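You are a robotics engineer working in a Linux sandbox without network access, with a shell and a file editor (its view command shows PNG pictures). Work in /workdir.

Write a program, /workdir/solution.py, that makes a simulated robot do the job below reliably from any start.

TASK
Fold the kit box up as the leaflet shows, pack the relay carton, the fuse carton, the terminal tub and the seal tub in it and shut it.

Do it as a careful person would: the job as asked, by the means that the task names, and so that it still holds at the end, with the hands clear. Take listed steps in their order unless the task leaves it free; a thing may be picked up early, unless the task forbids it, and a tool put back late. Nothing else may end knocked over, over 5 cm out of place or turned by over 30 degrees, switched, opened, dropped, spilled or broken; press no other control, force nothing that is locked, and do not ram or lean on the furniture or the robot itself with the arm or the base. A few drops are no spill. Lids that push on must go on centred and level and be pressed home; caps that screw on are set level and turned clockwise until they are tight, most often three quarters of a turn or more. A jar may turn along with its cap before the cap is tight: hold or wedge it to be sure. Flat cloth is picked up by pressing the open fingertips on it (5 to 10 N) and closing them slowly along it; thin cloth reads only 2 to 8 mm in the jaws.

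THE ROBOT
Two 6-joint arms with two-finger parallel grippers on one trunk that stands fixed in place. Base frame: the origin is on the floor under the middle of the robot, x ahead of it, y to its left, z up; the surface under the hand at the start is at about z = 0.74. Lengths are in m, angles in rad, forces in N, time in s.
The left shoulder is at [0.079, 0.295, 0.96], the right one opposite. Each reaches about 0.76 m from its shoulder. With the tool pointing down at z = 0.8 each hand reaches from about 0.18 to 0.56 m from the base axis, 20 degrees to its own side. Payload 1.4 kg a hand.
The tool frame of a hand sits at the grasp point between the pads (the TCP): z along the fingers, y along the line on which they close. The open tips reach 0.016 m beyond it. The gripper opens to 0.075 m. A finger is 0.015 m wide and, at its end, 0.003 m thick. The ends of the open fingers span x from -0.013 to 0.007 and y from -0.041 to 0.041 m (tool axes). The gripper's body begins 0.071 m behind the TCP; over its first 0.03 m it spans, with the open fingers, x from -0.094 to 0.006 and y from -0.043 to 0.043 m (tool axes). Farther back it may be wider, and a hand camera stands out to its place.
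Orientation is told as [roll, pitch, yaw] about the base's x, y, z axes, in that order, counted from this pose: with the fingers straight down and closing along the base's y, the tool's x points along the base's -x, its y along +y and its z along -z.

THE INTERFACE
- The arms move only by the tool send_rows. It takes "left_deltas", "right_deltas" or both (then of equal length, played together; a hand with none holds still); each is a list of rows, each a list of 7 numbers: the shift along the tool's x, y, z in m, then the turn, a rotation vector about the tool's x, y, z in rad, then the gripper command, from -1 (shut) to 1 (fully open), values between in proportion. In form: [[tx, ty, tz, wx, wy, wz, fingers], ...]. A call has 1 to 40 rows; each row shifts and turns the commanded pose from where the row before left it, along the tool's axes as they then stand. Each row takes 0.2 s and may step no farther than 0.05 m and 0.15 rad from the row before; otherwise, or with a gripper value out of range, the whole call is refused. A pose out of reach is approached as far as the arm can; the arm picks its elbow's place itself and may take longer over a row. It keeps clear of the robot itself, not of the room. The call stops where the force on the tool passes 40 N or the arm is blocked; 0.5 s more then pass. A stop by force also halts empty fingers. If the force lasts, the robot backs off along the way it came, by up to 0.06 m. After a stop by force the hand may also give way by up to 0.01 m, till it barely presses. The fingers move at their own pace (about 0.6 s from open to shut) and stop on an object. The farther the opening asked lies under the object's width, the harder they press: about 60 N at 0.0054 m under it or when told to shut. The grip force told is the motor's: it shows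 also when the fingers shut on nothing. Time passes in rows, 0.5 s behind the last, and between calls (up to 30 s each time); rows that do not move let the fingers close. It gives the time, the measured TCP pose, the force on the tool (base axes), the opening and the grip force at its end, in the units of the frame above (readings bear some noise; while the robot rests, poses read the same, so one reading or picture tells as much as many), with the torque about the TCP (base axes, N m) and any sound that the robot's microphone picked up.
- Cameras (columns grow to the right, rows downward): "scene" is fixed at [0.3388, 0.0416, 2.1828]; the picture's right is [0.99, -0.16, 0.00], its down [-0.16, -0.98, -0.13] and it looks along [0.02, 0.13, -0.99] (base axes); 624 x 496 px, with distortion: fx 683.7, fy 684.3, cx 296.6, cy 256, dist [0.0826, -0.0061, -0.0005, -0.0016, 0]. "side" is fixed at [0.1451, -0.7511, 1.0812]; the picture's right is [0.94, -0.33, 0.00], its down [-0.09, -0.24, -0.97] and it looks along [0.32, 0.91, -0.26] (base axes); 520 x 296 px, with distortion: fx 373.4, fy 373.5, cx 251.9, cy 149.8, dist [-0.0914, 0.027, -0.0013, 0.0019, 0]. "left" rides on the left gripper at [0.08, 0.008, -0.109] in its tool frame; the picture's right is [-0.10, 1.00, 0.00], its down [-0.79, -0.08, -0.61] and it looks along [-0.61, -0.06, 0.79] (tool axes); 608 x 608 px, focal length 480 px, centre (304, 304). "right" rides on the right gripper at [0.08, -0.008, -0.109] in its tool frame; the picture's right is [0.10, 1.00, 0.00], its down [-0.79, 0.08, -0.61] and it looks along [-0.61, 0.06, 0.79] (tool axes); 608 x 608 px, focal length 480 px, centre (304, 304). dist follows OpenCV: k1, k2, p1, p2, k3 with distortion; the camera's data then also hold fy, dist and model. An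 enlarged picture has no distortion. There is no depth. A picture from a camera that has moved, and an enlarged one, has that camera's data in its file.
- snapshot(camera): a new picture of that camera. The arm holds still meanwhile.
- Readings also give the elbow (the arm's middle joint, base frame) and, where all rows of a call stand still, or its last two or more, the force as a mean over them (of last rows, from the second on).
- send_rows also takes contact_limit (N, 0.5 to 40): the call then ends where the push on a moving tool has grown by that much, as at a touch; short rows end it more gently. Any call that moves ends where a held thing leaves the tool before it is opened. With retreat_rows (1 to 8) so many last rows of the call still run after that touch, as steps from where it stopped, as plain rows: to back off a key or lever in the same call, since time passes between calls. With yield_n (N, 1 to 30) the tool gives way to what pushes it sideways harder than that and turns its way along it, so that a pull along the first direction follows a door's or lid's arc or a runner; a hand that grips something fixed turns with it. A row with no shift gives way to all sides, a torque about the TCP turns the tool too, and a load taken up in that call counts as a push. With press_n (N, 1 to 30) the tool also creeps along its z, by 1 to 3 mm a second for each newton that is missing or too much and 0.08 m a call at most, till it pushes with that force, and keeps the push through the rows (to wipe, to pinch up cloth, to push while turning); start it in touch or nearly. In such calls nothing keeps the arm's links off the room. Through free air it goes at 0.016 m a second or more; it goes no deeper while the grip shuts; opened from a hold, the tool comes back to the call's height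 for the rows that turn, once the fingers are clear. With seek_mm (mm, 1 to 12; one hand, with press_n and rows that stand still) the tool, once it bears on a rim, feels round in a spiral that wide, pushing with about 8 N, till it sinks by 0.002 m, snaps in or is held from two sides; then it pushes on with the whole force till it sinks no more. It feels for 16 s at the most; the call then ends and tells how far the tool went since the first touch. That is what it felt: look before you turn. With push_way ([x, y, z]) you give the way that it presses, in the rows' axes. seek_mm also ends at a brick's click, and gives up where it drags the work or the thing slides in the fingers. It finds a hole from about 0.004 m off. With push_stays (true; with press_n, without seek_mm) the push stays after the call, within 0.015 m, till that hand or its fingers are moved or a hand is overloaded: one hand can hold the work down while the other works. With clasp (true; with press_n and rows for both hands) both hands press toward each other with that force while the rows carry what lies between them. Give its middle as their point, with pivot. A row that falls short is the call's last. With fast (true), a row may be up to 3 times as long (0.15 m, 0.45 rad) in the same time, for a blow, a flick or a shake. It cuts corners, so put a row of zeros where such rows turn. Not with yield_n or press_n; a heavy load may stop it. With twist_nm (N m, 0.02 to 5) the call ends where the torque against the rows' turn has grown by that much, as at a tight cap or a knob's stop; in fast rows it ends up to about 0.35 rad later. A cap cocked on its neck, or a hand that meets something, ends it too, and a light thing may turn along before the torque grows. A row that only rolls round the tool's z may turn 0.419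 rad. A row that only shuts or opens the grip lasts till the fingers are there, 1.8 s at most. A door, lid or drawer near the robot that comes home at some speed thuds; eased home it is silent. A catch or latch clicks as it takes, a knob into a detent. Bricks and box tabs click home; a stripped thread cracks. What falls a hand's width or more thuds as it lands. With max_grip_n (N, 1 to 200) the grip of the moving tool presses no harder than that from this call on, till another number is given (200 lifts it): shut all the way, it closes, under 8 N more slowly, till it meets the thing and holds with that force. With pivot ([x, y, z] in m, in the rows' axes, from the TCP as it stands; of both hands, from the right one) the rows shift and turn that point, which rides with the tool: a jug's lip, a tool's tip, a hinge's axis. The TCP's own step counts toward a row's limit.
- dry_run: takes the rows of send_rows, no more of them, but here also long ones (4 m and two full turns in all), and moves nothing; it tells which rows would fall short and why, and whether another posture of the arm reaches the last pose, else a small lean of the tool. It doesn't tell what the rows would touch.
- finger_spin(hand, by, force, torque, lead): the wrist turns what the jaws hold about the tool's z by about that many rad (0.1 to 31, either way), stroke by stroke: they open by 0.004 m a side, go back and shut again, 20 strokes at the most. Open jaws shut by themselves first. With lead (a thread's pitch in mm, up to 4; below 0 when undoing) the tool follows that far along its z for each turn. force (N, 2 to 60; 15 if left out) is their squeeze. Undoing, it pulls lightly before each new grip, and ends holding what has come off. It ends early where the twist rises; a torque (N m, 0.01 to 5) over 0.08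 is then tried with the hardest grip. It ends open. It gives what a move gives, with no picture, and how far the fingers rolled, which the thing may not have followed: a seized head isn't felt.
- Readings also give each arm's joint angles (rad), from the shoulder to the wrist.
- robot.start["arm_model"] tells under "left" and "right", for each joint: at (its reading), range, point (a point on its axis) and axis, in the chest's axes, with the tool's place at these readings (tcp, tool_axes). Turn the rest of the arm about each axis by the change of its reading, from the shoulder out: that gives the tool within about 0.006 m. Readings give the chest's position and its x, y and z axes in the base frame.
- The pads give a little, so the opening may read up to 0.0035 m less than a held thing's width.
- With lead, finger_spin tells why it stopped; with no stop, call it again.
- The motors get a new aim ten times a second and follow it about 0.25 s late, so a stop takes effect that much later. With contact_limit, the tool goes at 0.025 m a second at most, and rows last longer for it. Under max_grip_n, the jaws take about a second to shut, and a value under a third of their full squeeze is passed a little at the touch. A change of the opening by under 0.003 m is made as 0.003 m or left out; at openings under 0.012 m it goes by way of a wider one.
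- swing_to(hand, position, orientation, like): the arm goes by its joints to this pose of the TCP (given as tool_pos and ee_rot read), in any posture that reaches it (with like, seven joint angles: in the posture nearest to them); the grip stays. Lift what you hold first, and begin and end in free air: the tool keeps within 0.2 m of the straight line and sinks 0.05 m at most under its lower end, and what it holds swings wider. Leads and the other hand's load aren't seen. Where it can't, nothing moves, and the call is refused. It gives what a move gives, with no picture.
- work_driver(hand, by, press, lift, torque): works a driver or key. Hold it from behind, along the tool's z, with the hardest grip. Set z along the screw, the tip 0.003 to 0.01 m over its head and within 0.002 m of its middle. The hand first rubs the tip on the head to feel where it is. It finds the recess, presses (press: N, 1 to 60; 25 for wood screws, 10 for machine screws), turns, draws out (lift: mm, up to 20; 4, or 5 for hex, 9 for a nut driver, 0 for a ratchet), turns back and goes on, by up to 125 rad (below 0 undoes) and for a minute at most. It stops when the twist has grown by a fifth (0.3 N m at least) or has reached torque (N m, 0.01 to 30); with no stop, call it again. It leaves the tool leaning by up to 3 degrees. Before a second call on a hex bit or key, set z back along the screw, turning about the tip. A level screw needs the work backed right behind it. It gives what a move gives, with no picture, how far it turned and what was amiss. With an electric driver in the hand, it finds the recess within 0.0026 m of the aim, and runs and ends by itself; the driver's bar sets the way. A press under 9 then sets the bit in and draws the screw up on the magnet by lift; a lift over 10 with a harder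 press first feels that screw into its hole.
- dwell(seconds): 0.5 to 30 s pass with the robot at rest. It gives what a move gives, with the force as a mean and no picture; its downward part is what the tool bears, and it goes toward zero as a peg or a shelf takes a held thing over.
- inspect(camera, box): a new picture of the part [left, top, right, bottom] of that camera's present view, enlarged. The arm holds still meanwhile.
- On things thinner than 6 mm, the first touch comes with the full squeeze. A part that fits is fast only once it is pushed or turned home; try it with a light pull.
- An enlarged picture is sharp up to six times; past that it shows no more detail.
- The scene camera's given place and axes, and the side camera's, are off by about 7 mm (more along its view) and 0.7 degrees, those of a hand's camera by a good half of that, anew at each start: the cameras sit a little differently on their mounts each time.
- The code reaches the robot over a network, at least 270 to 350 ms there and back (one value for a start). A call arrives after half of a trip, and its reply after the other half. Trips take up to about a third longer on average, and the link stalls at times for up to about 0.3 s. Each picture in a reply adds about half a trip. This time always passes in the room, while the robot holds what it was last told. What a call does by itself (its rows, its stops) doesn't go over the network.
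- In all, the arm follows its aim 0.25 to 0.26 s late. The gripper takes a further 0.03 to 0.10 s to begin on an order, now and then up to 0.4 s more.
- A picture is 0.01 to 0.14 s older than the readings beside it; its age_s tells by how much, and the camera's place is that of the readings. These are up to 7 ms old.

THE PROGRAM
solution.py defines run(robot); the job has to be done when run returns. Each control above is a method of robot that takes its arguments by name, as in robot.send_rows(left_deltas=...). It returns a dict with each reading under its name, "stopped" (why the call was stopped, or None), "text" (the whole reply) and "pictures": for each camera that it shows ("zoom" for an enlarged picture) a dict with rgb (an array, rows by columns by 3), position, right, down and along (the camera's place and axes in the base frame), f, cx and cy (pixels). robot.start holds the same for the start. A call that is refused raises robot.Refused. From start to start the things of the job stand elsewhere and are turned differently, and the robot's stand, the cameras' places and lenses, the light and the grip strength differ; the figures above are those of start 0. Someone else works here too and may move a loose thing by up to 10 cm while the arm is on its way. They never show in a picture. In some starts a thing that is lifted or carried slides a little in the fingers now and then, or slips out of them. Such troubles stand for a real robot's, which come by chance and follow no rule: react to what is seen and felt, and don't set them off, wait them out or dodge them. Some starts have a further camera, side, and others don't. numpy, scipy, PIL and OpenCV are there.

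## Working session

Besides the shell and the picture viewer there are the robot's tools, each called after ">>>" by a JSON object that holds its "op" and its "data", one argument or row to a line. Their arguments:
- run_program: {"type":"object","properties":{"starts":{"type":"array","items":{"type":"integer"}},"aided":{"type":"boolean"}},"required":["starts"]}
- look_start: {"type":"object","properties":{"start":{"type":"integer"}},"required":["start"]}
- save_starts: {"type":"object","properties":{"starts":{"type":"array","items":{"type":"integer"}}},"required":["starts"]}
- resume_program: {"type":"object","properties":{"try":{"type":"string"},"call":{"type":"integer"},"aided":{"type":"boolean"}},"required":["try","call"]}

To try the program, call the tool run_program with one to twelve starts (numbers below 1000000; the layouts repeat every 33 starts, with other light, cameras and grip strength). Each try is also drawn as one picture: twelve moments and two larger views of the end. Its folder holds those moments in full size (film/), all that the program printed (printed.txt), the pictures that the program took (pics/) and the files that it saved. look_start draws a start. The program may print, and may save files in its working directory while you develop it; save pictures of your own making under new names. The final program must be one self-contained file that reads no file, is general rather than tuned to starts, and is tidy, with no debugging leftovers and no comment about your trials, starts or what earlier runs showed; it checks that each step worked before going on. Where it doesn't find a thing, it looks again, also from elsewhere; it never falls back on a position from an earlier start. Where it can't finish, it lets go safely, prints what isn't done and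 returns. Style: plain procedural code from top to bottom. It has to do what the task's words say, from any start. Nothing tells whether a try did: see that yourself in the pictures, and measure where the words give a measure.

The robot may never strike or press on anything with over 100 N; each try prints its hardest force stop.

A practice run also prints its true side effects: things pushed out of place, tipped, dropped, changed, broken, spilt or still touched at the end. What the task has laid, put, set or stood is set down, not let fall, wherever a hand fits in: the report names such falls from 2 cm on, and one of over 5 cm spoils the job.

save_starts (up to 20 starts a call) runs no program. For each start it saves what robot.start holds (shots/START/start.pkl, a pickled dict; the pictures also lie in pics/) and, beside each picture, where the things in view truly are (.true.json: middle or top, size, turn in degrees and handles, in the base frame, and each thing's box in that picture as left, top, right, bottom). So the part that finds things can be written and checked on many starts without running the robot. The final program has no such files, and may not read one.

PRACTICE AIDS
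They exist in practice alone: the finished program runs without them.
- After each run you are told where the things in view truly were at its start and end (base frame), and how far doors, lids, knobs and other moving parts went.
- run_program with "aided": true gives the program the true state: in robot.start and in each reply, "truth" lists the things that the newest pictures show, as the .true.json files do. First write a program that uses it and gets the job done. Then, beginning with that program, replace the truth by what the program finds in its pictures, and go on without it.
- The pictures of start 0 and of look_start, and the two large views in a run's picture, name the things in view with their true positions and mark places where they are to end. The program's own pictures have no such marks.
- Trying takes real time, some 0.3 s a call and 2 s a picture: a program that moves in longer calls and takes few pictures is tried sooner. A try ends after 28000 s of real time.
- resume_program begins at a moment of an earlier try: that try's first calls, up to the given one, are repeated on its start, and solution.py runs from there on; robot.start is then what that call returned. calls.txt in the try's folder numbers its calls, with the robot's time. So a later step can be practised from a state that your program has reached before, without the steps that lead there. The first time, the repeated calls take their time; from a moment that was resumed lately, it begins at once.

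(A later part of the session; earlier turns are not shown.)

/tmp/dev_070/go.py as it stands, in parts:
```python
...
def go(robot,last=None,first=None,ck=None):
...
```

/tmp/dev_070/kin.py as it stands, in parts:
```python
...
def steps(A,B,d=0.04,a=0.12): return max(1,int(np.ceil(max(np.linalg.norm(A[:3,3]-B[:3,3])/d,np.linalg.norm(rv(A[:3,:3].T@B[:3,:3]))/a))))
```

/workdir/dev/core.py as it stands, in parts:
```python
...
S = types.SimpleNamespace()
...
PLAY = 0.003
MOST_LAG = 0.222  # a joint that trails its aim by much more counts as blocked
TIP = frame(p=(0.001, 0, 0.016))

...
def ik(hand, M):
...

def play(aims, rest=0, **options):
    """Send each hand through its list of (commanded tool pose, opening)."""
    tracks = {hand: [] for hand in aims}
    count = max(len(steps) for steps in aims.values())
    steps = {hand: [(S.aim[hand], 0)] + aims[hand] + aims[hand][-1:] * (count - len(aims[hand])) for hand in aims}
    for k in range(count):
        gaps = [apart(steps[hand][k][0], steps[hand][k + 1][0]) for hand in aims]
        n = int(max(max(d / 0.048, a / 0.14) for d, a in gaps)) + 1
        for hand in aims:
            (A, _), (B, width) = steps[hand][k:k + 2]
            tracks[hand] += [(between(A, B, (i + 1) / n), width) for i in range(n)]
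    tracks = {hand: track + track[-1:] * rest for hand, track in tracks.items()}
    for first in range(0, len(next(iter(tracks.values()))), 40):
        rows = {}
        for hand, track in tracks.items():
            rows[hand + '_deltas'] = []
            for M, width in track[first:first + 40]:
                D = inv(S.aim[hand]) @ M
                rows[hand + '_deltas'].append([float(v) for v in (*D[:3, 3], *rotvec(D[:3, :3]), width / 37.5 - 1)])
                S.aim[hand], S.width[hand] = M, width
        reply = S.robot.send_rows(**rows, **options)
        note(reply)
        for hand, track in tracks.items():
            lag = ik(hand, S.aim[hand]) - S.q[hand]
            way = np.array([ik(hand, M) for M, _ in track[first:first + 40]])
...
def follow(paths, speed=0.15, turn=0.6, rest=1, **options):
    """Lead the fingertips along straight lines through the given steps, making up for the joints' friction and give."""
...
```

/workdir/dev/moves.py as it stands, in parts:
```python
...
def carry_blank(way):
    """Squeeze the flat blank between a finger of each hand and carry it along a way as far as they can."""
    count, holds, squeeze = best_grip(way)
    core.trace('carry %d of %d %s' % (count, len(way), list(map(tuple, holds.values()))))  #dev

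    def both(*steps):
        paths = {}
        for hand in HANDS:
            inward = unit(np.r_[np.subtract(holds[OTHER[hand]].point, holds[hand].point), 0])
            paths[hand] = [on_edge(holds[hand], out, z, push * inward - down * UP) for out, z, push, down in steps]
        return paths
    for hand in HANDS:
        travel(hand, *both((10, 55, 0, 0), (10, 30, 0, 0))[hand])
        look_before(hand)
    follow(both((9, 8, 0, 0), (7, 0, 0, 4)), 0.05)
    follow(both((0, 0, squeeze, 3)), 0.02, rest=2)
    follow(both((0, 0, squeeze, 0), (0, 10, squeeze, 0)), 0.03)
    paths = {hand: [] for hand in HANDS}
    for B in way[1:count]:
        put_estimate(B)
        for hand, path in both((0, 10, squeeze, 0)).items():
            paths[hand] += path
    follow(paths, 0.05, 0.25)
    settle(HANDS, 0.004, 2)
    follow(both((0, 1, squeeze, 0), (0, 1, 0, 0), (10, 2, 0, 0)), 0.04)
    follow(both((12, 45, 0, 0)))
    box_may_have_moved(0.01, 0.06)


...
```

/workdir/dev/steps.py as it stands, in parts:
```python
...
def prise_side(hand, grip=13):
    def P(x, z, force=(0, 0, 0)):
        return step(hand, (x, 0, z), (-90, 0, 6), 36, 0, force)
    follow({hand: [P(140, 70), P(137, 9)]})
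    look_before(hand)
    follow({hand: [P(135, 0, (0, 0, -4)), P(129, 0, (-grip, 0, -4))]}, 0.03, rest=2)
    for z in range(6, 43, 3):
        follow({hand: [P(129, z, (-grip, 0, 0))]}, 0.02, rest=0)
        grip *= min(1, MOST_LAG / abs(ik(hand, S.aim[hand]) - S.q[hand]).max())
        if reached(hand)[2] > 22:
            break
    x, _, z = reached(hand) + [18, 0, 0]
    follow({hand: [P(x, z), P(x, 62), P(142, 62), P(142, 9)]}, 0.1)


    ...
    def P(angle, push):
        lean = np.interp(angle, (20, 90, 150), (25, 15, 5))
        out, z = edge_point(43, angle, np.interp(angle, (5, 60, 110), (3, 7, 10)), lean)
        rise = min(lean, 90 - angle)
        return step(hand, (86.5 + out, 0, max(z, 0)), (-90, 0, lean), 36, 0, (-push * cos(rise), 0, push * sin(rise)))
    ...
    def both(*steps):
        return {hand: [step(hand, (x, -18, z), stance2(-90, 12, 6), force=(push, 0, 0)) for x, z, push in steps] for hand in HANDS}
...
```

```bash
cd /workdir; cat dev/items.py; cat dev/go.py; cat tools/build.py
```

```text
import core
from core import *
from steps import *

# ---------------------------------------------------------------- the things to pack

Item = collections.namedtuple('Item', 'size round hue spot')
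Sighting = collections.namedtuple('Sighting', 'centre yaw size misfit')
ITEMS = {  # size (mm); hue as a range of bearings and a least distance from the bench's; place in the box (mm)
    'relay carton': Item((46, 34, 30), False, (90, 140, 0.33), (-40, 24)),
    'fuse carton': Item((55, 32, 20), False, (-90, -53, 0.6), (-38, -21)),
    'terminal tub': Item((40, 40, 26), True, (-165, -120, 0.42), (46, 22)),
    'seal tub': Item((36, 36, 22), True, (-53, -12, 0.85), (20, -21)),
}
BEARINGS = np.stack([cos(np.arange(0, 360, 10)), sin(np.arange(0, 360, 10))], 1)


def item_points(name, centre, yaw, size):
    """Points on the edges of a thing that lies with this length, width and height."""
    if ITEMS[name].round:
        points = np.array([(*b, z) for b in BEARINGS for z in (-1, 1)])
        points = points if size == ITEMS[name].size else points[:, [0, 2, 1]]
    else:
        points = np.array([(x, y, z) for x in (-1, -0.5, 0, 0.5, 1) for y in (-1, 0, 1) for z in (-1, 1)])
    return points * size * MM / 2 @ rz(yaw).T + centre


def fit_item(name, picture, C, pixels, floor):
    """Fit a thing's outline, upright or toppled, to the hull of these pixels."""
    seen = (pixels @ BEARINGS.T).max(0) + 0.5
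    middle = (pixels.max(0) + pixels.min(0)) / 2
    ray = C[:3, :3] @ np.r_[(middle - [picture['cx'], picture['cy']]) / picture['f'], 1]
    length, width, height = ITEMS[name].size
    best = Sighting(None, 0, None, np.inf)
    for size in dict.fromkeys([(length, width, height), (length, height, width), (width, height, length)]):
        z = floor + size[2] * MM / 2
        start = C[:3, 3] + ray * (z - C[2, 3]) / ray[2]
        scale = (start - C[:3, 3]) @ C[:3, 2] / picture['f'] / MM

        def miss(v):
            outline = project(picture, C, item_points(name, [v[0], v[1], z], v[2], size))
            return ((outline @ BEARINGS.T).max(0) - seen) * scale - 0.6
        for yaw in np.arange(0, 180, 45) * DEG if size[0] != size[1] else [0]:
            v = np.r_[start[:2], yaw]
            for soft in (8, 4, 2, 1, 1, 1):
                r = miss(v)
                J = np.stack([(miss(v + d) - r) / d.sum() for d in np.diag([1e-4, 1e-4, 1e-2])], 1)
                weight = 1 / (1 + (np.maximum(r, 0) / max(soft, scale)) ** 2)
                v -= np.linalg.solve((J.T * weight) @ J + np.diag([1, 1, 50]), (J.T * weight) @ r)
            misfit = np.sqrt(np.mean(np.minimum(miss(v), 6) ** 2)) + (0 if size[2] == height else 1.2 + 0.5 * scale)
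            if misfit < best.misfit:
                best = Sighting(np.r_[v[:2], z], v[2], size, misfit)
    return best


def sight_item(name, camera, picture, worst=3.0):
    """Where the picture shows a thing on the bench or in the box, or None."""
    _, red, blue, light = hues(camera, picture)
    C = camera_pose(camera, picture, S.x)
    low, high, least = ITEMS[name].hue
    bearing, strength = np.arctan2(blue + 0.18, red + 0.25) / DEG, np.hypot(blue + 0.18, red + 0.25)
    mask = ((bearing > low) & (bearing < high) & (strength > least) & (light > 0.08)).astype(np.uint8)
    pixel = picture['f'] * MM / (C[2, 3] - TABLE)
    if pixel > 1:
        mask = cv2.morphologyEx(mask, cv2.MORPH_OPEN, np.ones((3, 3)))
    ground = (bench_mask(red, blue, light) | card_mask(red, blue, light))
    count, labels = cv2.connectedComponents(cv2.dilate(mask, np.ones((int(12 * pixel) | 1,) * 2)))
    areas = np.bincount(labels[mask > 0], minlength=count)
    best = None
    for k in np.argsort(-areas)[:5]:
        if areas[k] > 40 * pixel ** 2:
            pixels = cv2.convexHull(np.argwhere((labels == k) & (mask > 0))[:, ::-1].astype(np.int32))[:, 0]
            around = (pixels.max(0) + pixels.min(0)) / 2 + 0.9 * np.ptp(pixels, axis=0).max() * BEARINGS
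            found = fit_item(name, picture, C, pixels.astype(float), TABLE + 0.001)
            if found.misfit < worst and sample(ground * 1.0, around).mean() > 0.3 and np.hypot(*found.centre[:2]) < 0.95:
                best, worst = found, found.misfit
    return best


def sightings(name):
    """Look for a thing where it was last seen, then all over the bench: from above, then with the hands' cameras."""
    def from_hand(point):
        hand = 'left' if point[1] > 0 else 'right'
        found = sight_item(name, hand, look_out(hand, np.array(point)))
        withdraw(hand)
        return found
    side = -np.sign(ITEMS[name].spot[0])
    if name in S.items:
        last = S.items[name].centre
        found = sight_item(name, 'scene', take_close(last, 0.15), 5.5)
        if found and (found.misfit < 3 or np.linalg.norm(found.centre - last) < 0.015 and packed(name)):
            yield found
        yield from_hand(last)
    for y in (0.3, 0, -0.3):
        yield sight_item(name, 'scene', take_close((0.43, side * y, TABLE), 0.3))
    for x, y in ((0.28, 0.34), (0.42, 0.44), (0.44, 0.18), (0.28, 0.12)):
        yield from_hand((x, side * y, TABLE))
        yield from_hand((x, -side * y, TABLE))


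def find_item(name):
    found = next(filter(None, sightings(name)), None)
    core.report(name, found)  #dev
    if not found:
        raise Unfinished('the %s is nowhere to be seen' % name)
    S.items[name] = found
    return found


def obstacles(but):
    """Points on the box and on the other things."""
    rim = rim_in_room(panel_frames(box_pose(), S.x[FOLDS]))
    things = [item_points(name, *seen[:3]) for name, seen in S.items.items() if name != but]
    return cKDTree(np.vstack([rim[rim[:, 2] > TABLE + 0.008], *things, [9, 0, 0]]))


Grasp = collections.namedtuple('Grasp', 'hand turn tilt roll')


def on_item(grasp, centre, yaw, width, height=0.0):
    """The jaws about a thing that lies here; the hand is turned from its length, then leant along and across the pads."""
    R = attitude(yaw / DEG + grasp.turn) @ ry(-grasp.tilt * DEG) @ rx(grasp.roll * DEG)
    tcp = np.r_[centre[:2], TABLE + 0.02 + height - 0.016 * (1 - cos(grasp.tilt))]
    return Step(frame(R, tcp + 0.016 * R[:, 2]), width)


def awkwardness(grasp, centre, yaw, width, near):
    """A cost for the arm's limits and for what the hand would come close to."""
    low, high = (on_item(grasp, centre, yaw, width, h).pose for h in (0, 0.06))
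    room = min(joint_room(grasp.hand, low), joint_room(grasp.hand, high))
    if room < 0.08:
        return np.inf
    points = hand_points(low, width)
    gap = min(near.query(points, distance_upper_bound=0.02)[0].min(), room_gap(points) - 0.015, 0.02)
    return 200 * max(0.35 - room, 0) + 0.2 * ((0.02 - gap) / MM) ** 2 if gap > -0.005 else np.inf


def choose_grasp(name, hands, most_tilt):
    centre, yaw, size, _ = S.items[name]
    near, best = obstacles(name), (np.inf, None)
    turns = range(0, 360, 30) if size[0] == size[1] else (0, 180)
    options = [(abs(tilt) + 3 * abs(roll) + 25 * hands.index(hand), Grasp(hand, turn, tilt, roll))
               for hand in hands for turn in turns for tilt in range(-40, 41, 8) for roll in (0, -8, 8, -16, 16)
               if -most_tilt / 2 <= tilt <= most_tilt]
    for cost, grasp in sorted(options):
        if cost < best[0]:
            best = min(best, (cost + awkwardness(grasp, centre, yaw, size[1] + 24, near), grasp), key=lambda b: b[0])
    return best[1]


def holding(hand, size):
    return abs(S.now[hand + '_gripper_width'] / MM - size[1]) < 6


def pick(name, grasp):
    """Take a thing up gently. Gives whether the hand has it."""
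    hand = grasp.hand
    centre, yaw, size, _ = S.items[name]
    travel(hand, on_item(grasp, centre, yaw, 75, 0.06))
    found = sight_item(name, hand, take(hand))
    core.report(name, found)  #dev
    if not found or np.linalg.norm(found.centre - centre) > 0.025 or found.size != size:
        return False
    centre, yaw = found.centre, yaw + wrap(2 * (found.yaw - yaw)) / 2 * (size[0] != size[1])
    S.items[name] = found._replace(yaw=yaw)
    if min(joint_room(hand, on_item(grasp, centre, yaw, 0, h).pose) for h in (0, 0.04)) < -0.1:
        return False
    follow({hand: [on_item(grasp, centre, yaw, size[1] + 24, h) for h in (0.04, 0)]}, 0.06)
    settle([hand], 0.002, 2)
    set_grip(hand, 0, max_grip_n=8)
    wait(0.5)
    follow({hand: [on_item(grasp, centre, yaw, 0, 0.02)]}, 0.06)
    return holding(hand, size)


def put(name, grasp, centre, yaw, floor):
    """Set the held thing down and draw the hand up from it."""
    hand, size = grasp.hand, S.items[name].size
    follow({hand: [on_item(grasp, centre, yaw, 0, floor + h) for h in (0.012, 0)]}, 0.04, rest=2)
    wide = S.now[hand + '_gripper_width'] / MM + 9
    set_grip(hand, wide, max_grip_n=200)
    follow({hand: [on_item(grasp, centre, yaw, wide, 0.07)]}, 0.06)
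    S.items[name] = Sighting(np.r_[centre[:2], TABLE + floor + size[2] * MM / 2], yaw, size, 0)


def own_hand(name):
    return 'left' if ITEMS[name].spot[0] < 0 else 'right'


def in_the_way(points, places):
    """Whether a thing at these points would meet the box or the hands that work on it at any of these places."""
    x, y = np.array([apply(inv(B), points)[..., :2].T / MM for B in places]).swapaxes(0, 1)
    return ((abs(x) < 225) & (y > -225) & (y < 335) | (abs(x - 200) < 100) & (abs(y - 200) < 95)).any(0)


def parking_spot(name, grasp, places, spots):
    """The nearest of these spots that is within easy reach and out of the way, with the turn of the thing there."""
    hand, (centre, _, size, _), near = grasp.hand, S.items[name], obstacles(name)
    spots = spots[(spots[:, 0] > S.edge + 0.05) & (stand_gaps(spots) > 0.08)]
    spots = spots[~in_the_way(spots + [0, SIGN[hand] * 0.015, 0], places) & (near.query(spots)[0] > 0.06)]
    spread = np.linalg.norm(spots - SHOULDER[hand] * [1, 1, 0] - TABLE * UP, axis=1)
    for spot in spots[np.argsort(abs(spread - 0.35) + 0.4 * np.linalg.norm(spots - centre, axis=1))][:60]:
        turned = np.arctan2(*(SHOULDER[hand] - spot)[1::-1]) - grasp.turn * DEG
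        if awkwardness(grasp, spot, turned, size[1] + 9, near) < 30:
            return spot, turned
    return None


def set_aside(name, places):
    """Set a thing on a free spot of the bench, within easy reach and clear of these places of the box."""
    grasp = choose_grasp(name, [own_hand(name), OTHER[own_hand(name)]], 40)
    if not grasp:
        raise Unfinished('the %s is out of reach' % name)
    hand, (centre, yaw, size, _), near = grasp.hand, S.items[name], obstacles(name)
    level = grasp._replace(roll=0)
    parking = parking_spot(name, level, places, free_spots('scene', take('scene')))
    for y in (0.38, 0.5):
        parking = parking or parking_spot(name, level, places, free_spots(hand, look_out(hand, [0.4, -SIGN[hand] * y, TABLE])))
    if not parking:
        raise Unfinished('there is no room for the %s' % name)
    spot, turned = parking
    core.trace('aside %s %s to %s' % (name, grasp, spot))  #dev
    if pick(name, grasp):
        crowded = near.query(np.linspace(centre, spot, 30))[0].min() < 0.045
        height = 0.045 if crowded else 0.02
        travel(hand, on_item(grasp, *S.items[name][:2], 0, height), on_item(level, spot, turned, 0, height), speed=0.12)
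        if holding(hand, size):
            put(name, level, spot, turned, 0)
    set_grip(hand, 60, max_grip_n=200) if S.width[hand] == 0 else None
    withdraw(hand)


def make_room(places):
    """Set aside the things that are in the way at these places of the box."""
    withdraw(*HANDS)
    for _ in range(12):
        blocking = [name for name in ITEMS if in_the_way(find_item(name).centre, places)]
        if not blocking:
            return
        set_aside(min(blocking, key=lambda n: np.linalg.norm(S.items[n].centre - SHOULDER[own_hand(n)])), places)
    raise Unfinished('the bench could not be cleared')


def packed(name):
    x, y, _ = apply(inv(box_place()), S.items[name].centre) / MM
    return abs(x) < 70 and abs(y) < 48


def pack(name):
    hand = own_hand(name)
    grasp = choose_grasp(name, [hand], 16)
    core.trace(str(grasp))  #dev
    if not grasp:
        return set_aside(name, [box_place()])
    size = S.items[name].size
    if pick(name, grasp):
        level = grasp._replace(roll=0)
        yaw = S.x[5] + ((180 if hand == 'left' else 0) - grasp.turn) * DEG
        beside, spot = (at(*p, 0, np.eye(3))[:3, 3] for p in ((SIGN[hand] * 150, 0), ITEMS[name].spot))
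        travel(hand, on_item(grasp, *S.items[name][:2], 0, 0.045), on_item(level, beside, yaw, 0, 0.045),
               on_item(level, beside, yaw, 0, 0.055), on_item(level, spot, yaw, 0, 0.055), speed=0.12)
        if holding(hand, size) and look(hand):
            put(name, level, at(*ITEMS[name].spot, 0, np.eye(3))[:3, 3], yaw, CARD)
        elif holding(hand, size):
            follow({hand: [on_item(level, beside, yaw, 0, 0.055)]})
            put(name, level, beside, yaw, 0)
    set_grip(hand, 60, max_grip_n=200) if S.width[hand] == 0 else None
    withdraw(hand)
"""development driver: stages with checkpoints"""
from dbg import *
import dbg, main, traceback, glob, subprocess
def find_ck(robot):
    t=robot.start['clock']
    out=subprocess.run('grep -H CHECKPOINT /workdir/runs/0[6-9]*/log.txt /workdir/runs/[1-9]*/log.txt',shell=True,capture_output=True,text=True).stdout
    best=None
    for l in out.splitlines():
        w=l.split(); 
        if abs(float(w[w.index('clock')+1])-t)<4:
            p=os.path.dirname(l.split(':')[0])+'/ck_%s.pkl'%w[2]; st=pickle.load(open(p,'rb'))[1]
            if 'left_tool_pos' not in robot.start or np.allclose(st['now']['left_tool_pos'],robot.start['left_tool_pos'],atol=1e-3): best=p,w[2]
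    return best
def go(robot,last=None,first=None,ck=None):
    names=[f.__name__ for _,f in main.STAGES]; k=0
    if ck: load(robot,glob.glob('/workdir/runs/'+ck)[0]); k=names.index(first)
    elif robot.start['clock']>1:
        p,name=find_ck(robot); load(robot,p); k=names.index(first or name)+(first is None); log('FROM',p)
    else: begin(Wrap(robot))
    try:
        for _,f in main.STAGES[k:names.index(last)+1 if last else 99]:
            main.carry_out(f); log('STAGE',f.__name__,status([])); save(f.__name__)
        print('done',status([]))
    except Unfinished as e: log('UNFINISHED',e); print('UNFINISHED',e); release(*HANDS); withdraw(*HANDS)
    except Exception: log('CRASH',traceback.format_exc()); print('CRASH',traceback.format_exc()[-300:])
# build.py out: the single file from the parts in dev/
import re,sys
parts=[]
for k,n in enumerate(['core','steps','items','moves','main']):
    L=[l for l in open('/workdir/dev/%s.py'%n).read().split('\n') if not l.endswith('#dev') and not (k and re.match(r'(import core|from \w+ import \*)',l))]
    parts.append('\n'.join(L).replace('core.tip','tip').strip('\n'))
s='\n\n\n'.join(parts)+'\n'
assert 'core.' not in s, [l for l in s.split('\n') if 'core.' in l]
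open(sys.argv[1],'w').write(s); compile(s,'s','exec'); print(len(s.split('\n')),'lines')
```

```bash
cd /workdir; cat dev/dbg.py; cat tools/sum.sh tools/seg.sh; grep -n -B6 -A3 'blocked' runs/071_start7/log.txt | cut -c1-260 | head -60; grep CHECKPOINT runs/071_start1/log.txt
```

```text
"""development wrapper: logging, overlays, checkpoints"""
import pickle,os,time,json,sys
import core
from core import *
np.set_printoptions(precision=1,suppress=True,linewidth=190)
TRUE={'rside':'right side','lside':'left side','rfe':'right front ear','lfe':'left front ear','rbe':'right back ear','lbe':'left back ear','front':'front wall','top':'wall top','inner':'inner wall','back':'back wall','lid':'lid','rwing':'right lid wing','lwing':'left lid wing','flap':'lid flap'}
D=types.SimpleNamespace(strict=False,n=0,truth={},seen={},f=None,t0=time.time())
def log(*a):
    if D.f is None: D.f=open('log.txt','a')
    print('[%d]'%D.n,*a,file=D.f); D.f.flush()
class Wrap:
    def __init__(s,r): s.r=r; s.start=r.start; s.Refused=r.Refused; s.see(r.start)
    def see(s,r):
        D.seen={t['name']:t for t in r.get('truth',[])} or D.seen; D.truth.update(D.seen)
    def __getattr__(s,k):
        def f(**kw):
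            D.n+=1
            r=getattr(s.r,k)(**kw); s.see(r)
            if r.get('stopped'): log('STOPPED',r['stopped'])
            ex=[l for l in r['text'].split('\n') if not l.startswith(('clock','stops so far','stopped in row','left_','right_','chest','left joints','right joints'))]
            if ex and k not in('inspect','snapshot','dry_run'): log('TEXT',str(ex)[:220])
            if k=='send_rows' and 'out of reach' in r['text'] and D.strict: raise SystemExit('short')
            return r
        return f
def tang(): return {n:D.seen['kit box '+m]['now'] for n,m in TRUE.items() if 'kit box '+m in D.seen}
def tbox():
    b=D.truth.get('kit box'); return (b['centre'],b['yaw'],b['tilt']) if b else None
def inbox(h): return inv(at(0,0,0,np.eye(3)))@tip(h)
def show(tag='',hands=HANDS):
    log(tag,*['%s %s F%s'%(h[0],inbox(h)[:3,3]*1000,np.array(S.now[h+'_wrist_force'])) for h in hands],' '.join('%s=%.0f'%kv for kv in tang().items() if abs(kv[1])>=1),tbox())
def overlay(camera,p,x=None,k=1,edges=True):
    x=S.x if x is None else x
    im=p['rgb'][:,:,::-1].copy(); C=camera_pose(camera,p,x); F=panel_frames(box_pose(x),x[FOLDS])
    if k!=1: im=cv2.resize(im,None,fx=k,fy=k,interpolation=cv2.INTER_CUBIC)
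    for i,o in enumerate(OUTLINES):
        P=apply(F[i],np.c_[o,np.zeros(len(o))])
        if ((P-C[:3,3])@C[:3,2]).min()>0.01: cv2.polylines(im,[np.round(((project(p,C,P)+0.5)*k-0.5)*16).astype(np.int32)],True,(0,255,255),1,cv2.LINE_AA,4)
    if edges:
        for u in card_edges(camera,p,C)[0]: im[int((u[1]+.5)*k),int((u[0]+.5)*k)]=(255,0,255)
    for h in HANDS:
        for s in(-1,1):
            u=project(p,C,apply(tip(h),[0.0055,s*(S.now[h+'_gripper_width']/2+.001),0])); cv2.circle(im,tuple(int(v) for v in np.clip((u+.5)*k,-999,9999)),2,(0,0,255),-1)
    return im
def state(): return {k:v for k,v in vars(S).items() if k!='robot'}
core.checkpoint=lambda n:save(n)
_absorb=core.absorb; _look=core.look; _take=core.take; _close=core.take_close
def keep(f):
    def g(*a): D.pic=f(*a); D.before=pickle.dumps({k:v for k,v in state().items() if k not in('scene','now','spots')}); return D.pic
    return g
core.take=take=keep(_take); core.take_close=take_close=keep(_close)
def look_(camera,*a):
    os.makedirs('ov',exist_ok=True); t0={h:inbox(h)[:3,3] for h in HANDS}; t=time.process_time(); S.last_fit=(0,0,0)
    ok=_look(camera,*a); ta=tang(); p=D.pic; t=time.process_time()-t
    st=pickle.loads(D.before); st['now']={k:v for k,v in S.now.items() if k!='pictures'}
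    pickle.dump((camera,p,a,{},st,dict(D.seen)),open('ov/%03d.pkl'%D.n,'wb'))
    log('look',camera,ok,'fit %.2f n%d r%.0f'%S.last_fit,'c%.0f'%contradiction(S.x,*evidence(camera,p)),*[(inbox(h)[:3,3]-t0[h])*1000 for h in HANDS if h==camera],'box',S.x[:2]*1000,'%.1f'%(S.x[5]/DEG),tboxs()," ".join('%s=%.0f/%s'%(n,fold(n),'%.0f'%ta[n] if n in ta else '?') for n in NAMES[1:] if abs(fold(n))>1.5 or abs(ta.get(n,0))>1.5))
    cv2.imwrite('ov/%03d.jpg'%D.n,overlay(camera,p)); return ok
core.look=look=look_
_note=core.note
def note_(r):
    _note(r)
    if 'left_tool_pos' in r:
        with open('lag.pkl','ab') as f: pickle.dump((D.n,dict(S.aim),dict(S.q),{k:v for k,v in r.items() if k.startswith(('left_','right_','clock'))}),f)
core.note=note=note_
def save(name):
    pickle.dump((D.n,state(),D.truth),open('ck_%s.pkl'%name,'wb')); log('CHECKPOINT',name,'call',D.n,'clock',S.now['clock'],'real %.0f'%(time.time()-D.t0))
def load(robot,path):
    D.n,st,D.truth=pickle.load(open(path,'rb')); S.adrift=set(HANDS); vars(S).update(st); S.robot=Wrap(robot)
    if 'grip' in st and 'width' not in st:
        S.width={h:(g+1)*37.5 for h,g in S.grip.items()}; S.goal={h:Step(M,S.width[h],st.get('push',{}).get(h,np.zeros(3))) for h,M in S.goal.items()}
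def use_truth(doubt=1.0):
    for n,a in tang().items(): expect(n,a,doubt)
def lean_of(h):
    z=-inbox(h)[:3,2]; return np.array([np.arctan2(z[0],z[2]),np.arctan2(z[1],z[2])])/DEG
def status(hands=HANDS):
    B=inv(at(0,0,0,np.eye(3)))
    return ' '.join('%s%s e%s F%s w%.0f'%(h[0].upper(),inbox(h)[:3,3]*1000,(inbox(h)[:3,3]-(B@S.goal[h].pose)[:3,3])*1000 if h in S.goal else '',(rz(S.x[5]).T@np.array(S.now[h+'_wrist_force'])).round().astype(int),S.now[h+'_gripper_width']*1000) for h in hands)+' | '+' '.join('%s=%.0f'%kv for kv in tang().items() if abs(kv[1])>=1)+' '+tboxs()
def tboxs():
    b=tbox(); return '(%.0f %.0f %.0f y%.0f t%.0f)'%(*(np.array(b[0])*1000),b[1],b[2]) if b else ''
_follow=core.follow
def follow_(paths,*a,**kw):
    r=_follow(paths,*a,**kw); log(sys._getframe(1).f_code.co_name,status(paths)); return r
core.follow=follow=follow_
def peek(tag=''):
    p=take_close(apply(box_pose(),[0,0.03,0.03]),0.2); cv2.imwrite('peek%03d.jpg'%D.n,p['rgb'][:,:,::-1]); log('peek',tag,status([]))

core.trace=lambda tag: log(tag,status([]),'t%.0f real %.0f'%(S.now['clock'],time.time()-D.t0))
def stepwise(mod,snap=None):
    """run every step of a follow as its own call, for finer logs"""
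    def f(paths,*a,**kw):
        n=max(map(len,paths.values())); name=sys._getframe(1).f_code.co_name
        for k in range(n):
            r=_follow({h:[p[min(k,len(p)-1)]] for h,p in paths.items()},*a,**kw); log(name,k,status(paths))
        if snap: cv2.imwrite('side%03d.jpg'%D.n,take(snap)['rgb'][:,:,::-1])
        return r
    mod.follow=f
def report(name,f):
    t=D.truth.get(name)
    log('ITEM',name,None if f is None else '%s y%.0f %s m%.1f'%(f.centre*1000,f.yaw/DEG,f.size,f.misfit),'true',t and (t['centre'],t['yaw'],t['tilt']))
core.report=report

_settle=core.settle
def settle_(hands,*a,**kw):
    r=_settle(hands,*a,**kw); log('settle',status(hands)); return r
core.settle=settle=settle_
#!/bin/bash
# sum.sh runprefix : retries, stops and failed looks
for d in /workdir/runs/$1*; do echo "== ${d##*_} $(grep -E "BEGIN|LOST|UNFIN|carry [0-9]" $d/log.txt | sed -E 's/ +\|.*//; s/ \[\(.*//; s/BEGIN //; s/raising the /R/; s/turning the /T/; s/ wall//; s/ ears in//; s/\[[0-9]+\] //; s/ of /\//; s/rolling the front/roll/; s/moving the box/mv/; s/folding the wings and the flap/W/; s/shutting the lid/shut/; s/carry /c/' | tr '\n' ' ')"; grep STOPPED $d/log.txt | grep -v "left the tool" | cut -c1-100; grep "look.*False" $d/log.txt | cut -c1-110; grep -c "out of reach" $d/log.txt | grep -v '^0' | sed 's/^/short:/'; done
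#!/bin/bash
# seg.sh run 'from' 'to' width dropfolds grepv
for d in $(ls -d /workdir/runs/$1 2>/dev/null || ls -d /workdir/runs/$1*); do echo $d; awk "/$2/{f=1} f; /$3/{f=0}" $d/log.txt | grep -Ev "${6:-zzzz}" | sed -E "s/  */ /g; s/\[ /[/g; s/ \]/]/g; s/\.( |\])/\1/g; s/([0-9])\.[0-9]([] ])/\1\2/g; s/\b(${5:-zzz})=[-0-9~\/?]+ ?//g" | cut -c1-${4:-200}; done
92-[108] look left True fit 0.89 n310 r6 c0 [1.4 0.5 0.1] box [500.7  36.5] 63.3 (510 34 741 y63 t0) 
93-[109] travel R[-119.1   50.7   33.9] e[2.5 5.7 0.5] F[ 4 -3  0] w37 |  (510 34 741 y63 t0)
94-[110] look right True fit 0.91 n312 r7 c0 [-0.8 -1.2  0.3] box [500.7  36.7] 63.3 (510 34 741 y63 t0) 
95-[111] carry_blank L[118.4  50.8   8.9] e[-0.2  5.   2.8] F[1 3 9] w36 R[-122.5   51.     3.5] e[-3.9  6.   0.1] F[-3  2  7] w37 |  (510 34 741 y63 t0)
96-[112] carry_blank L[112.3  51.2   8.5] e[0.6 5.3 2.4] F[9 0 5] w37 R[-106.7   44.4    4.7] e[ 5.  -0.6  1.2] F[-11   2   5] w37 |  (514 38 742 y64 t0)
97-[113] carry_blank L[108.5  50.   12. ] e[-3.1  4.2 -4.1] F[ 8  1 -2] w37 R[-109.9   47.     6.8] e[ 1.8  2.  -6.6] F[-8  0 -2] w37 |  (511 34 743 y63 t0)
98:[114] STOPPED stopped in row 36 (right hand): the arm was blocked (hand on something outside); the commanded pose is now the measured one
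99-[115] release L[108.   47.1  16.7] e[-9.5  2.4  0.1] F[-4  4  1] w36 |  (440 -83 742 y21 t0)
100-[116] release R[-103.1   47.1   15.4] e[10.7 -0.3  3.1] F[ 1  1 -2] w37 |  (440 -83 742 y21 t0)
101-[118] release L[106.6  69.   42. ] e[-7.9  5.8 -5.1] F[ 5 -5 -1] w46 |  (440 -83 742 y21 t0)
--
132-[150] travel L[-121.6   46.    32.1] e[ 0.1  1.  -1.3] F[-3  1  2] w36 | rbe=1 lbe=1 (397 -84 742 y-26 t0)
133-[151] look left True fit 0.95 n266 r6 c0 [-0.5  0.1 -0.6] box [388.8 -80.8] -25.8 (397 -84 742 y-26 t0) 
134-[152] travel R[116.1  38.6  27.4] e[-5.6 -6.  -7.4] F[-8 -8  1] w36 | rbe=1 lbe=1 (397 -84 742 y-26 t0)
135-[153] look right True fit 0.90 n279 r5 c0 [-2.2 -1.2 -1.9] box [389.1 -81.2] -25.7 (397 -84 742 y-26 t0) 
136-[154] carry_blank L[-123.6   47.2    5.7] e[-5.   2.2  2.3] F[-5  2 10] w36 R[117.5  42.9   4.5] e[-1.1 -1.7 -0.4] F[7 5 8] w36 | rbe=1 lbe=1 (397 -84 742 y-26 t0)
137-[155] carry_blank L[-113.7   50.6    6.7] e[-2.1  5.6  3.3] F[-13   1  10] w37 R[102.   40.9   4.7] e[-9.7 -3.6 -0.1] F[11  3  2] w37 | rbe=1 lbe=1 (392 -82 742 y-26 t0)
138:[156] STOPPED stopped in row 4 (left hand): the arm was blocked (hand on something outside); the commanded pose is now the measured one
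139-[157] release L[-115.    48.7    7.9] e[ 5.2 -1.5  1.7] F[ 0 -1 -2] w36 | rbe=1 lbe=1 (394 -83 742 y-26 t0)
140-[158] release R[96.8 37.1 12.9] e[-10.1  -4.8  -0.5] F[ 5  5 -1] w36 | rbe=1 lbe=1 (394 -83 742 y-26 t0)
141-[160] release L[-112.6   48.4   44.3] e[8.4 0.3 1.9] F[ 1  1 -2] w46 | rbe=1 lbe=1 (394 -83 742 y-26 t0)
[29] CHECKPOINT look_round call 29 clock 50.9 real 53
[146] CHECKPOINT make_ready call 146 clock 261.8 real 265
```

```bash
cd /workdir; python - <<'E'
import re
p='dev/core.py'; s=open(p).read()
s=s.replace("MOST_LAG = 0.222  # a joint that trails its aim by much more counts as blocked\n","")
s=s.replace('''def play(aims, rest=0, **options):
    """Send each hand through its list of (commanded tool pose, opening)."""
''','''def play(aims, rest=0, creep=False, **options):
    """Send each hand through its list of (commanded tool pose, opening); creeping, in short rows with a pause after each."""
    longest, batch = (0.007, 1) if creep else (0.048, 40)
''')
s=s.replace("max(d / 0.048, a / 0.14)","max(d / longest, a / 0.14)")
s=s.replace("for first in range(0, len(next(iter(tracks.values()))), 40):","for first in range(0, len(next(iter(tracks.values()))), batch):")
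s=s.replace("track[first:first + 40]","track[first:first + batch]")
open(p,'w').write(s)
p='dev/steps.py'; s=open(p).read()
s=s.replace('''        follow({hand: [P(129, z, (-grip, 0, 0))]}, 0.02, rest=0)
        grip *= min(1, MOST_LAG / abs(ik(hand, S.aim[hand]) - S.q[hand]).max())
''','''        follow({hand: [P(129, z, (-grip, 0, 0))]}, 0.02, rest=0, creep=True)
''')
open(p,'w').write(s)
p='dev/moves.py'; s=open(p).read()
s=s.replace("follow(both((0, 0, squeeze, 0), (0, 10, squeeze, 0)), 0.03)","follow(both((0, 0, squeeze, 0), (0, 10, squeeze, 0)), 0.06, rest=0, creep=True)")
open(p,'w').write(s)
E
grep -n "batch\|longest" dev/core.py
cat > solution.py <<'E'
import sys; sys.path.insert(0,'/workdir/dev')
from go import *
def run(robot): go(robot,'fold_sides')
E
tail -25 runs/071_start55/log.txt | cut -c1-220; grep -n "out of reach" runs/071_start55/log.txt | cut -c1-300; grep -n ITEM runs/071_start55/log.txt | cut -c1-150
```

```text
751:    longest, batch = (0.007, 1) if creep else (0.048, 40)
757:        n = int(max(max(d / longest, a / 0.14) for d, a in gaps)) + 1
762:    for first in range(0, len(next(iter(tracks.values()))), batch):
766:            for M, width in track[first:first + batch]:
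774:            way = np.array([ik(hand, M) for M, _ in track[first:first + batch]])
[25] travel R[100.3  17.8  50.3] e[ 0.3 -2.7  0.3] F[-2 -3  0] w75 |  (318 -168 741 y-92 t0)
[26] look right True fit 0.91 n385 r6 c0 [ 0.2  0.4 -1.5] box [ 312.  -164.1] -90.9 (318 -168 741 y-92 t0) 
[27] travel R[ 147.5 -107.6  181.3] e[-0.2  1.9  1.3] F[2 3 2] w75 |  (318 -168 741 y-92 t0)
[28] look scene True fit 0.93 n393 r18 c0 box [ 313.8 -164.9] -90.9 (318 -168 741 y-92 t0) 
[29] STAGE look_round  |  (318 -168 741 y-92 t0)
[29] CHECKPOINT look_round call 29 clock 52.1 real 57
[30] ITEM relay carton [374.5 105.2 756. ] y144 (46, 34, 30) m0.8 true ([0.382, 0.103, 0.755], -36.0, 0)
[31] ITEM fuse carton [225.8  51.  751. ] y78 (55, 32, 20) m2.6 true ([0.232, 0.05, 0.75], -104.0, 0)
[32] ITEM terminal tub [ 248.9 -413.8  754. ] y4 (40, 40, 26) m1.6 true ([0.25, -0.416, 0.753], 47.0, 0)
[33] ITEM seal tub [ 486.5 -396.5  752. ] y-6 (36, 36, 22) m0.5 true ([0.489, -0.402, 0.751], -142.0, 0)
[34] aside fuse carton Grasp(hand='right', turn=180, tilt=0, roll=-16) to [ 0.4 -0.4  0.7]  |  (318 -168 741 y-92 t0) t52 real 65
[35] travel R[-215.   -95.6   64.6] e[ 0.4  0.2 -0. ] F[ 7 -4  0] w75 |  (318 -168 741 y-92 t0)
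[36] ITEM fuse carton [181.1 119.4 751. ] y79 (55, 32, 20) m1.0 true ([0.192, 0.111, 0.75], -101.0, 0)
[37] travel R[ 150.4 -110.1  178.4] e[ 3.5  1.4 -1.6] F[-1  2  0] w75 |  (318 -168 741 y-92 t0)
[38] ITEM relay carton [374.6 105.2 756. ] y144 (46, 34, 30) m0.4 true ([0.382, 0.103, 0.755], -36.0, 0)
[39] ITEM fuse carton [186.3 111.6 751. ] y81 (55, 32, 20) m2.6 true ([0.192, 0.111, 0.75], -101.0, 0)
[40] ITEM terminal tub [ 249.4 -413.1  754. ] y-15 (40, 40, 26) m1.5 true ([0.25, -0.416, 0.753], 47.0, 0)
[41] ITEM seal tub [ 486.7 -396.3  752. ] y-1 (36, 36, 22) m0.4 true ([0.489, -0.402, 0.751], -142.0, 0)
[41] UNFINISHED the fuse carton is out of reach
[42] release L[-472.  -119.9  180.2] e[-0.2 -0.2 -0. ] F[1 2 0] w75 |  (318 -168 741 y-92 t0)
[43] release R[ 150.1 -109.8  179.6] e[-0.3  0.4  1.3] F[0 3 1] w75 |  (318 -168 741 y-92 t0)
[45] release L[-472.1 -120.3  214.6] e[-0.1 -0.2 -0.7] F[ 0  0 -1] w75 |  (318 -168 741 y-92 t0)
[47] release R[ 149.8 -111.4  214.6] e[-0.2 -0.8  0.1] F[ 2  0 -2] w75 |  (318 -168 741 y-92 t0)
[48] travel L[-472.5 -122.2  182. ] e[ 0.5 -0.7  2. ] F[2 1 1] w75 |  (318 -168 741 y-92 t0)
[49] travel R[ 145.9 -113.   179.3] e[-1.  -1.5 -0.7] F[ 0 -1  0] w75 |  (318 -168 741 y-92 t0)
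37:[41] UNFINISHED the fuse carton is out of reach
25:[30] ITEM relay carton [374.5 105.2 756. ] y144 (46, 34, 30) m0.8 true ([0.382, 0.103, 0.755], -36.0, 0)
26:[31] ITEM fuse carton [225.8  51.  751. ] y78 (55, 32, 20) m2.6 true ([0.232, 0.05, 0.75], -104.0, 0)
27:[32] ITEM terminal tub [ 248.9 -413.8  754. ] y4 (40, 40, 26) m1.6 true ([0.25, -0.416, 0.753], 47.0, 0)
28:[33] ITEM seal tub [ 486.5 -396.5  752. ] y-6 (36, 36, 22) m0.5 true ([0.489, -0.402, 0.751], -142.0, 0)
31:[36] ITEM fuse carton [181.1 119.4 751. ] y79 (55, 32, 20) m1.0 true ([0.192, 0.111, 0.75], -101.0, 0)
33:[38] ITEM relay carton [374.6 105.2 756. ] y144 (46, 34, 30) m0.4 true ([0.382, 0.103, 0.755], -36.0, 0)
34:[39] ITEM fuse carton [186.3 111.6 751. ] y81 (55, 32, 20) m2.6 true ([0.192, 0.111, 0.75], -101.0, 0)
35:[40] ITEM terminal tub [ 249.4 -413.1  754. ] y-15 (40, 40, 26) m1.5 true ([0.25, -0.416, 0.753], 47.0, 0)
36:[41] ITEM seal tub [ 486.7 -396.3  752. ] y-1 (36, 36, 22) m0.4 true ([0.489, -0.402, 0.751], -142.0, 0)
```

>>> {"op": "resume_program", "data": {
  "try": "071_start1",
  "call": 146,
  "aided": true
}}

```text
start 1: the program ran to its end; ended at 458 s after 103 calls; force stops 0; side effects: none; picture: runs/073_start1/film.png
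truly, at the start (base frame, m): kit box middle [0.365, -0.138, 0.741], turned -94.0 degrees; relay carton middle [0.379, 0.165, 0.755], turned 36.0 degrees; kit box inside top [0.367, -0.138, 0.743], turned -94.0 degrees; fuse carton middle [0.418, 0.097, 0.75], turned 164.0 degrees; terminal tub middle [0.453, -0.335, 0.753], turned -108.0 degrees; seal tub middle [0.36, -0.313, 0.751], turned 23.0 degrees; kit box right side middle [0.358, -0.246, 0.741], turned to 0.0 degrees (shut 90.0, open 0.0); kit box right front ear middle [0.268, -0.24, 0.741], turned to -0.0 degrees (shut 90.0, open 0.0); kit box right back ear middle [0.446, -0.251, 0.741], turned to 0.0 degrees (shut 90.0, open 0.0); kit box front wall middle [0.277, -0.132, 0.741], turned to -0.0 degrees (shut 90.0, open 0.0); kit box right lid wing middle [0.533, -0.247, 0.741], turned to 0.0 degrees (shut 90.0, open 0.0); kit box back wall middle [0.453, -0.144, 0.741], turned to -0.0 degrees (shut 90.0, open 0.0); kit box wall top middle [0.252, -0.131, 0.741], turned to -0.0 degrees (shut 90.0, open 0.0); kit box inner wall middle [0.228, -0.129, 0.741], turned to 0.0 degrees (shut 90.0, open 0.0); kit box lid middle [0.536, -0.149, 0.741], turned to -0.0 degrees (shut 90.0, open 0.0); kit box left side middle [0.372, -0.03, 0.741], turned to 0.0 degrees (shut 90.0, open 0.0)
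truly, at the end (base frame, m): kit box middle [0.383, -0.126, 0.742], turned -101.0 degrees; relay carton middle [0.414, 0.242, 0.755], turned -9.0 degrees; kit box inside top [0.384, -0.126, 0.743], turned -101.0 degrees; fuse carton middle [0.45, 0.315, 0.75], turned -178.0 degrees; terminal tub middle [0.427, -0.4, 0.753], turned -33.0 degrees; seal tub middle [0.373, -0.524, 0.751], turned 68.0 degrees; kit box right front ear middle [0.276, -0.196, 0.763], turned to -1.8 degrees (shut 90.0, open 0.0); kit box right side middle [0.365, -0.213, 0.763], turned to 83.9 degrees (shut 90.0, open 0.0); kit box inner wall middle [0.248, -0.099, 0.742], turned to -0.0 degrees (shut 90.0, open 0.0); kit box wall top middle [0.272, -0.104, 0.742], turned to -0.0 degrees (shut 90.0, open 0.0); kit box front wall middle [0.296, -0.109, 0.742], turned to 0.0 degrees (shut 90.0, open 0.0); kit box right back ear middle [0.451, -0.231, 0.763], turned to -1.6 degrees (shut 90.0, open 0.0); kit box back wall middle [0.469, -0.144, 0.741], turned to -0.0 degrees (shut 90.0, open 0.0); kit box left front ear middle [0.316, -0.002, 0.742], turned to 0.1 degrees (shut 90.0, open 0.0); kit box right lid wing middle [0.534, -0.257, 0.742], turned to 0.0 degrees (shut 90.0, open 0.0); kit box left side middle [0.404, -0.02, 0.742], turned to 0.0 degrees (shut 90.0, open 0.0)
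truly, parts that move: kit box right side turns from 90 (shut) to 0 (open) degrees: 0 at the start, 0 to 141.5 on the way, 83.9 at the end; kit box right front ear turns from 90 (shut) to 0 (open) degrees: -0 at the start, -15 to -0 on the way, -1.8 at the end; kit box right back ear turns from 90 (shut) to 0 (open) degrees: 0 at the start, -15 to 0.1 on the way, -1.6 at the end; kit box front wall turns from 90 (shut) to 0 (open) degrees: -0 at the start, -0 to -0 on the way, 0 at the end; kit box right lid wing turns from 90 (shut) to 0 (open) degrees: 0 at the start, 0 to 0 on the way, 0 at the end; kit box back wall turns from 90 (shut) to 0 (open) degrees: -0 at the start, -0.3 to -0 on the way, -0 at the end; kit box wall top turns from 90 (shut) to 0 (open) degrees: -0 at the start, -0 to -0 on the way, -0 at the end; kit box inner wall turns from 90 (shut) to 0 (open) degrees: 0 at the start, 0 to 0 on the way, -0 at the end
UNFINISHED raising the left wall did not work
```

```bash
cd /workdir; grep -E "prise_side|STOPPED|BEGIN|LOST|push_side" runs/073_start1/log.txt | cut -c1-190 | head -60
```

```text
[146] BEGIN raising the right wall  |  (383 -126 742 y-102 t0) t262 real 242
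[150] prise_side R[118.4  -2.3  10.5] e[-0.7 -2.3 -0.4] F[-1  0  1] w36 |  (383 -126 741 y-102 t0)
[152] prise_side R[107.3  -4.5   3.3] e[-3.8 -4.5  1.5] F[14 -2  6] w37 |  (383 -125 741 y-102 t0)
[157] prise_side R[106.2  -4.2   6.3] e[-4.9 -4.2 -1.6] F[12  2 -5] w37 | rside=3 (383 -125 741 y-102 t0)
[158] prise_side R[106.3  -4.3   8.6] e[-4.8 -4.3 -2.2] F[14  0 -3] w37 | rside=7 (383 -125 741 y-102 t0)
[159] prise_side R[105.9  -4.2  12.1] e[-5.2 -4.2 -1.8] F[12  0 -4] w37 | rside=11 (383 -125 741 y-102 t0)
[160] prise_side R[105.5  -4.1  13.5] e[-5.5 -4.1 -3.4] F[12  0 -4] w37 | rside=13 (383 -125 741 y-102 t0)
[161] prise_side R[105.2  -4.   16.3] e[-5.9 -4.  -3.6] F[11 -1 -5] w37 | rside=17 (383 -125 741 y-102 t0)
[162] prise_side R[103.4  -4.2  21.1] e[-7.7 -4.2 -1.8] F[12 -1 -3] w37 | rside=24 (383 -124 741 y-102 t0)
[163] prise_side R[100.9  -4.   26.6] e[-10.2  -4.    0.7] F[11 -4 -2] w37 | rside=32 (383 -124 741 y-102 t0)
[164] prise_side R[122.8  -1.6  11. ] e[-1.3 -1.6  0.1] F[-1  0  1] w36 | rside=11 (383 -124 741 y-102 t0)
[165] push_side R[106.2  -1.   10. ] e[-6.5 -1.   2.4] F[ 6 -2  7] w36 | rside=12 (383 -124 741 y-102 t0)
[166] push_side R[43.8 -0.5 23.4] e[ 3.1 -0.5  2.5] F[ 8 -5 12] w36 | rside=139 rfe=-8 rbe=-8 (383 -124 741 y-102 t0)
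[168] push_side R[90.6 -0.3 74.2] e[-0.  -0.3 -0.4] F[ 0  0 -2] w36 | rside=84 rfe=-2 rbe=-2 (383 -124 741 y-101 t0)
[173] BEGIN raising the left wall  | rside=84 rfe=-2 rbe=-2 (383 -124 742 y-101 t0) t332 real 351
[177] prise_side L[-119.1    0.7   12.7] e[0.  0.7 1.8] F[-1  0  2] w36 | rside=84 rfe=-2 rbe=-2 (383 -124 741 y-101 t0)
[179] prise_side L[-104.8   -0.6    3.1] e[ 6.3 -0.6  1.2] F[-15  -4   5] w37 | rside=84 rfe=-2 rbe=-2 (383 -124 741 y-101 t0)
[182] STOPPED stopped in row 1 (left hand): the arm was blocked (hand on something outside); the commanded pose is now the measured one
[182] LOST  | rside=84 rfe=-2 rbe=-2 (383 -124 742 y-101 t0) t349 real 379
[195] BEGIN raising the left wall  | rside=84 rfe=-2 rbe=-2 (383 -124 742 y-101 t0) t368 real 403
[199] prise_side L[-119.7   -0.3   11.3] e[-0.6 -0.3  0.4] F[0 0 1] w36 | rside=84 rfe=-2 rbe=-2 (383 -124 741 y-101 t0)
[201] prise_side L[-105.2   -1.3    3. ] e[ 5.9 -1.3  1.1] F[-16  -5   5] w37 | rside=84 rfe=-2 rbe=-2 (383 -124 741 y-101 t0)
[205] STOPPED stopped in row 1 (left hand): the arm was blocked (hand on something outside); the commanded pose is now the measured one
[205] LOST  | rside=84 rfe=-2 rbe=-2 (383 -124 742 y-102 t0) t385 real 430
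[218] BEGIN raising the left wall  | rside=84 rfe=-2 rbe=-2 (383 -125 742 y-101 t0) t404 real 453
[222] prise_side L[-119.5   -0.4   11.7] e[-0.4 -0.4  0.8] F[0 0 2] w36 | rside=84 rfe=-2 rbe=-2 (383 -125 741 y-101 t0)
[224] prise_side L[-105.    -2.4    3.1] e[ 6.1 -2.4  1.2] F[-16  -5   5] w37 | rside=84 rfe=-2 rbe=-2 (383 -125 741 y-101 t0)
[228] STOPPED stopped in row 1 (left hand): the arm was blocked (hand on something outside); the commanded pose is now the measured one
[228] LOST  | rside=84 rfe=-2 rbe=-2 (383 -126 742 y-101 t0) t422 real 480
```

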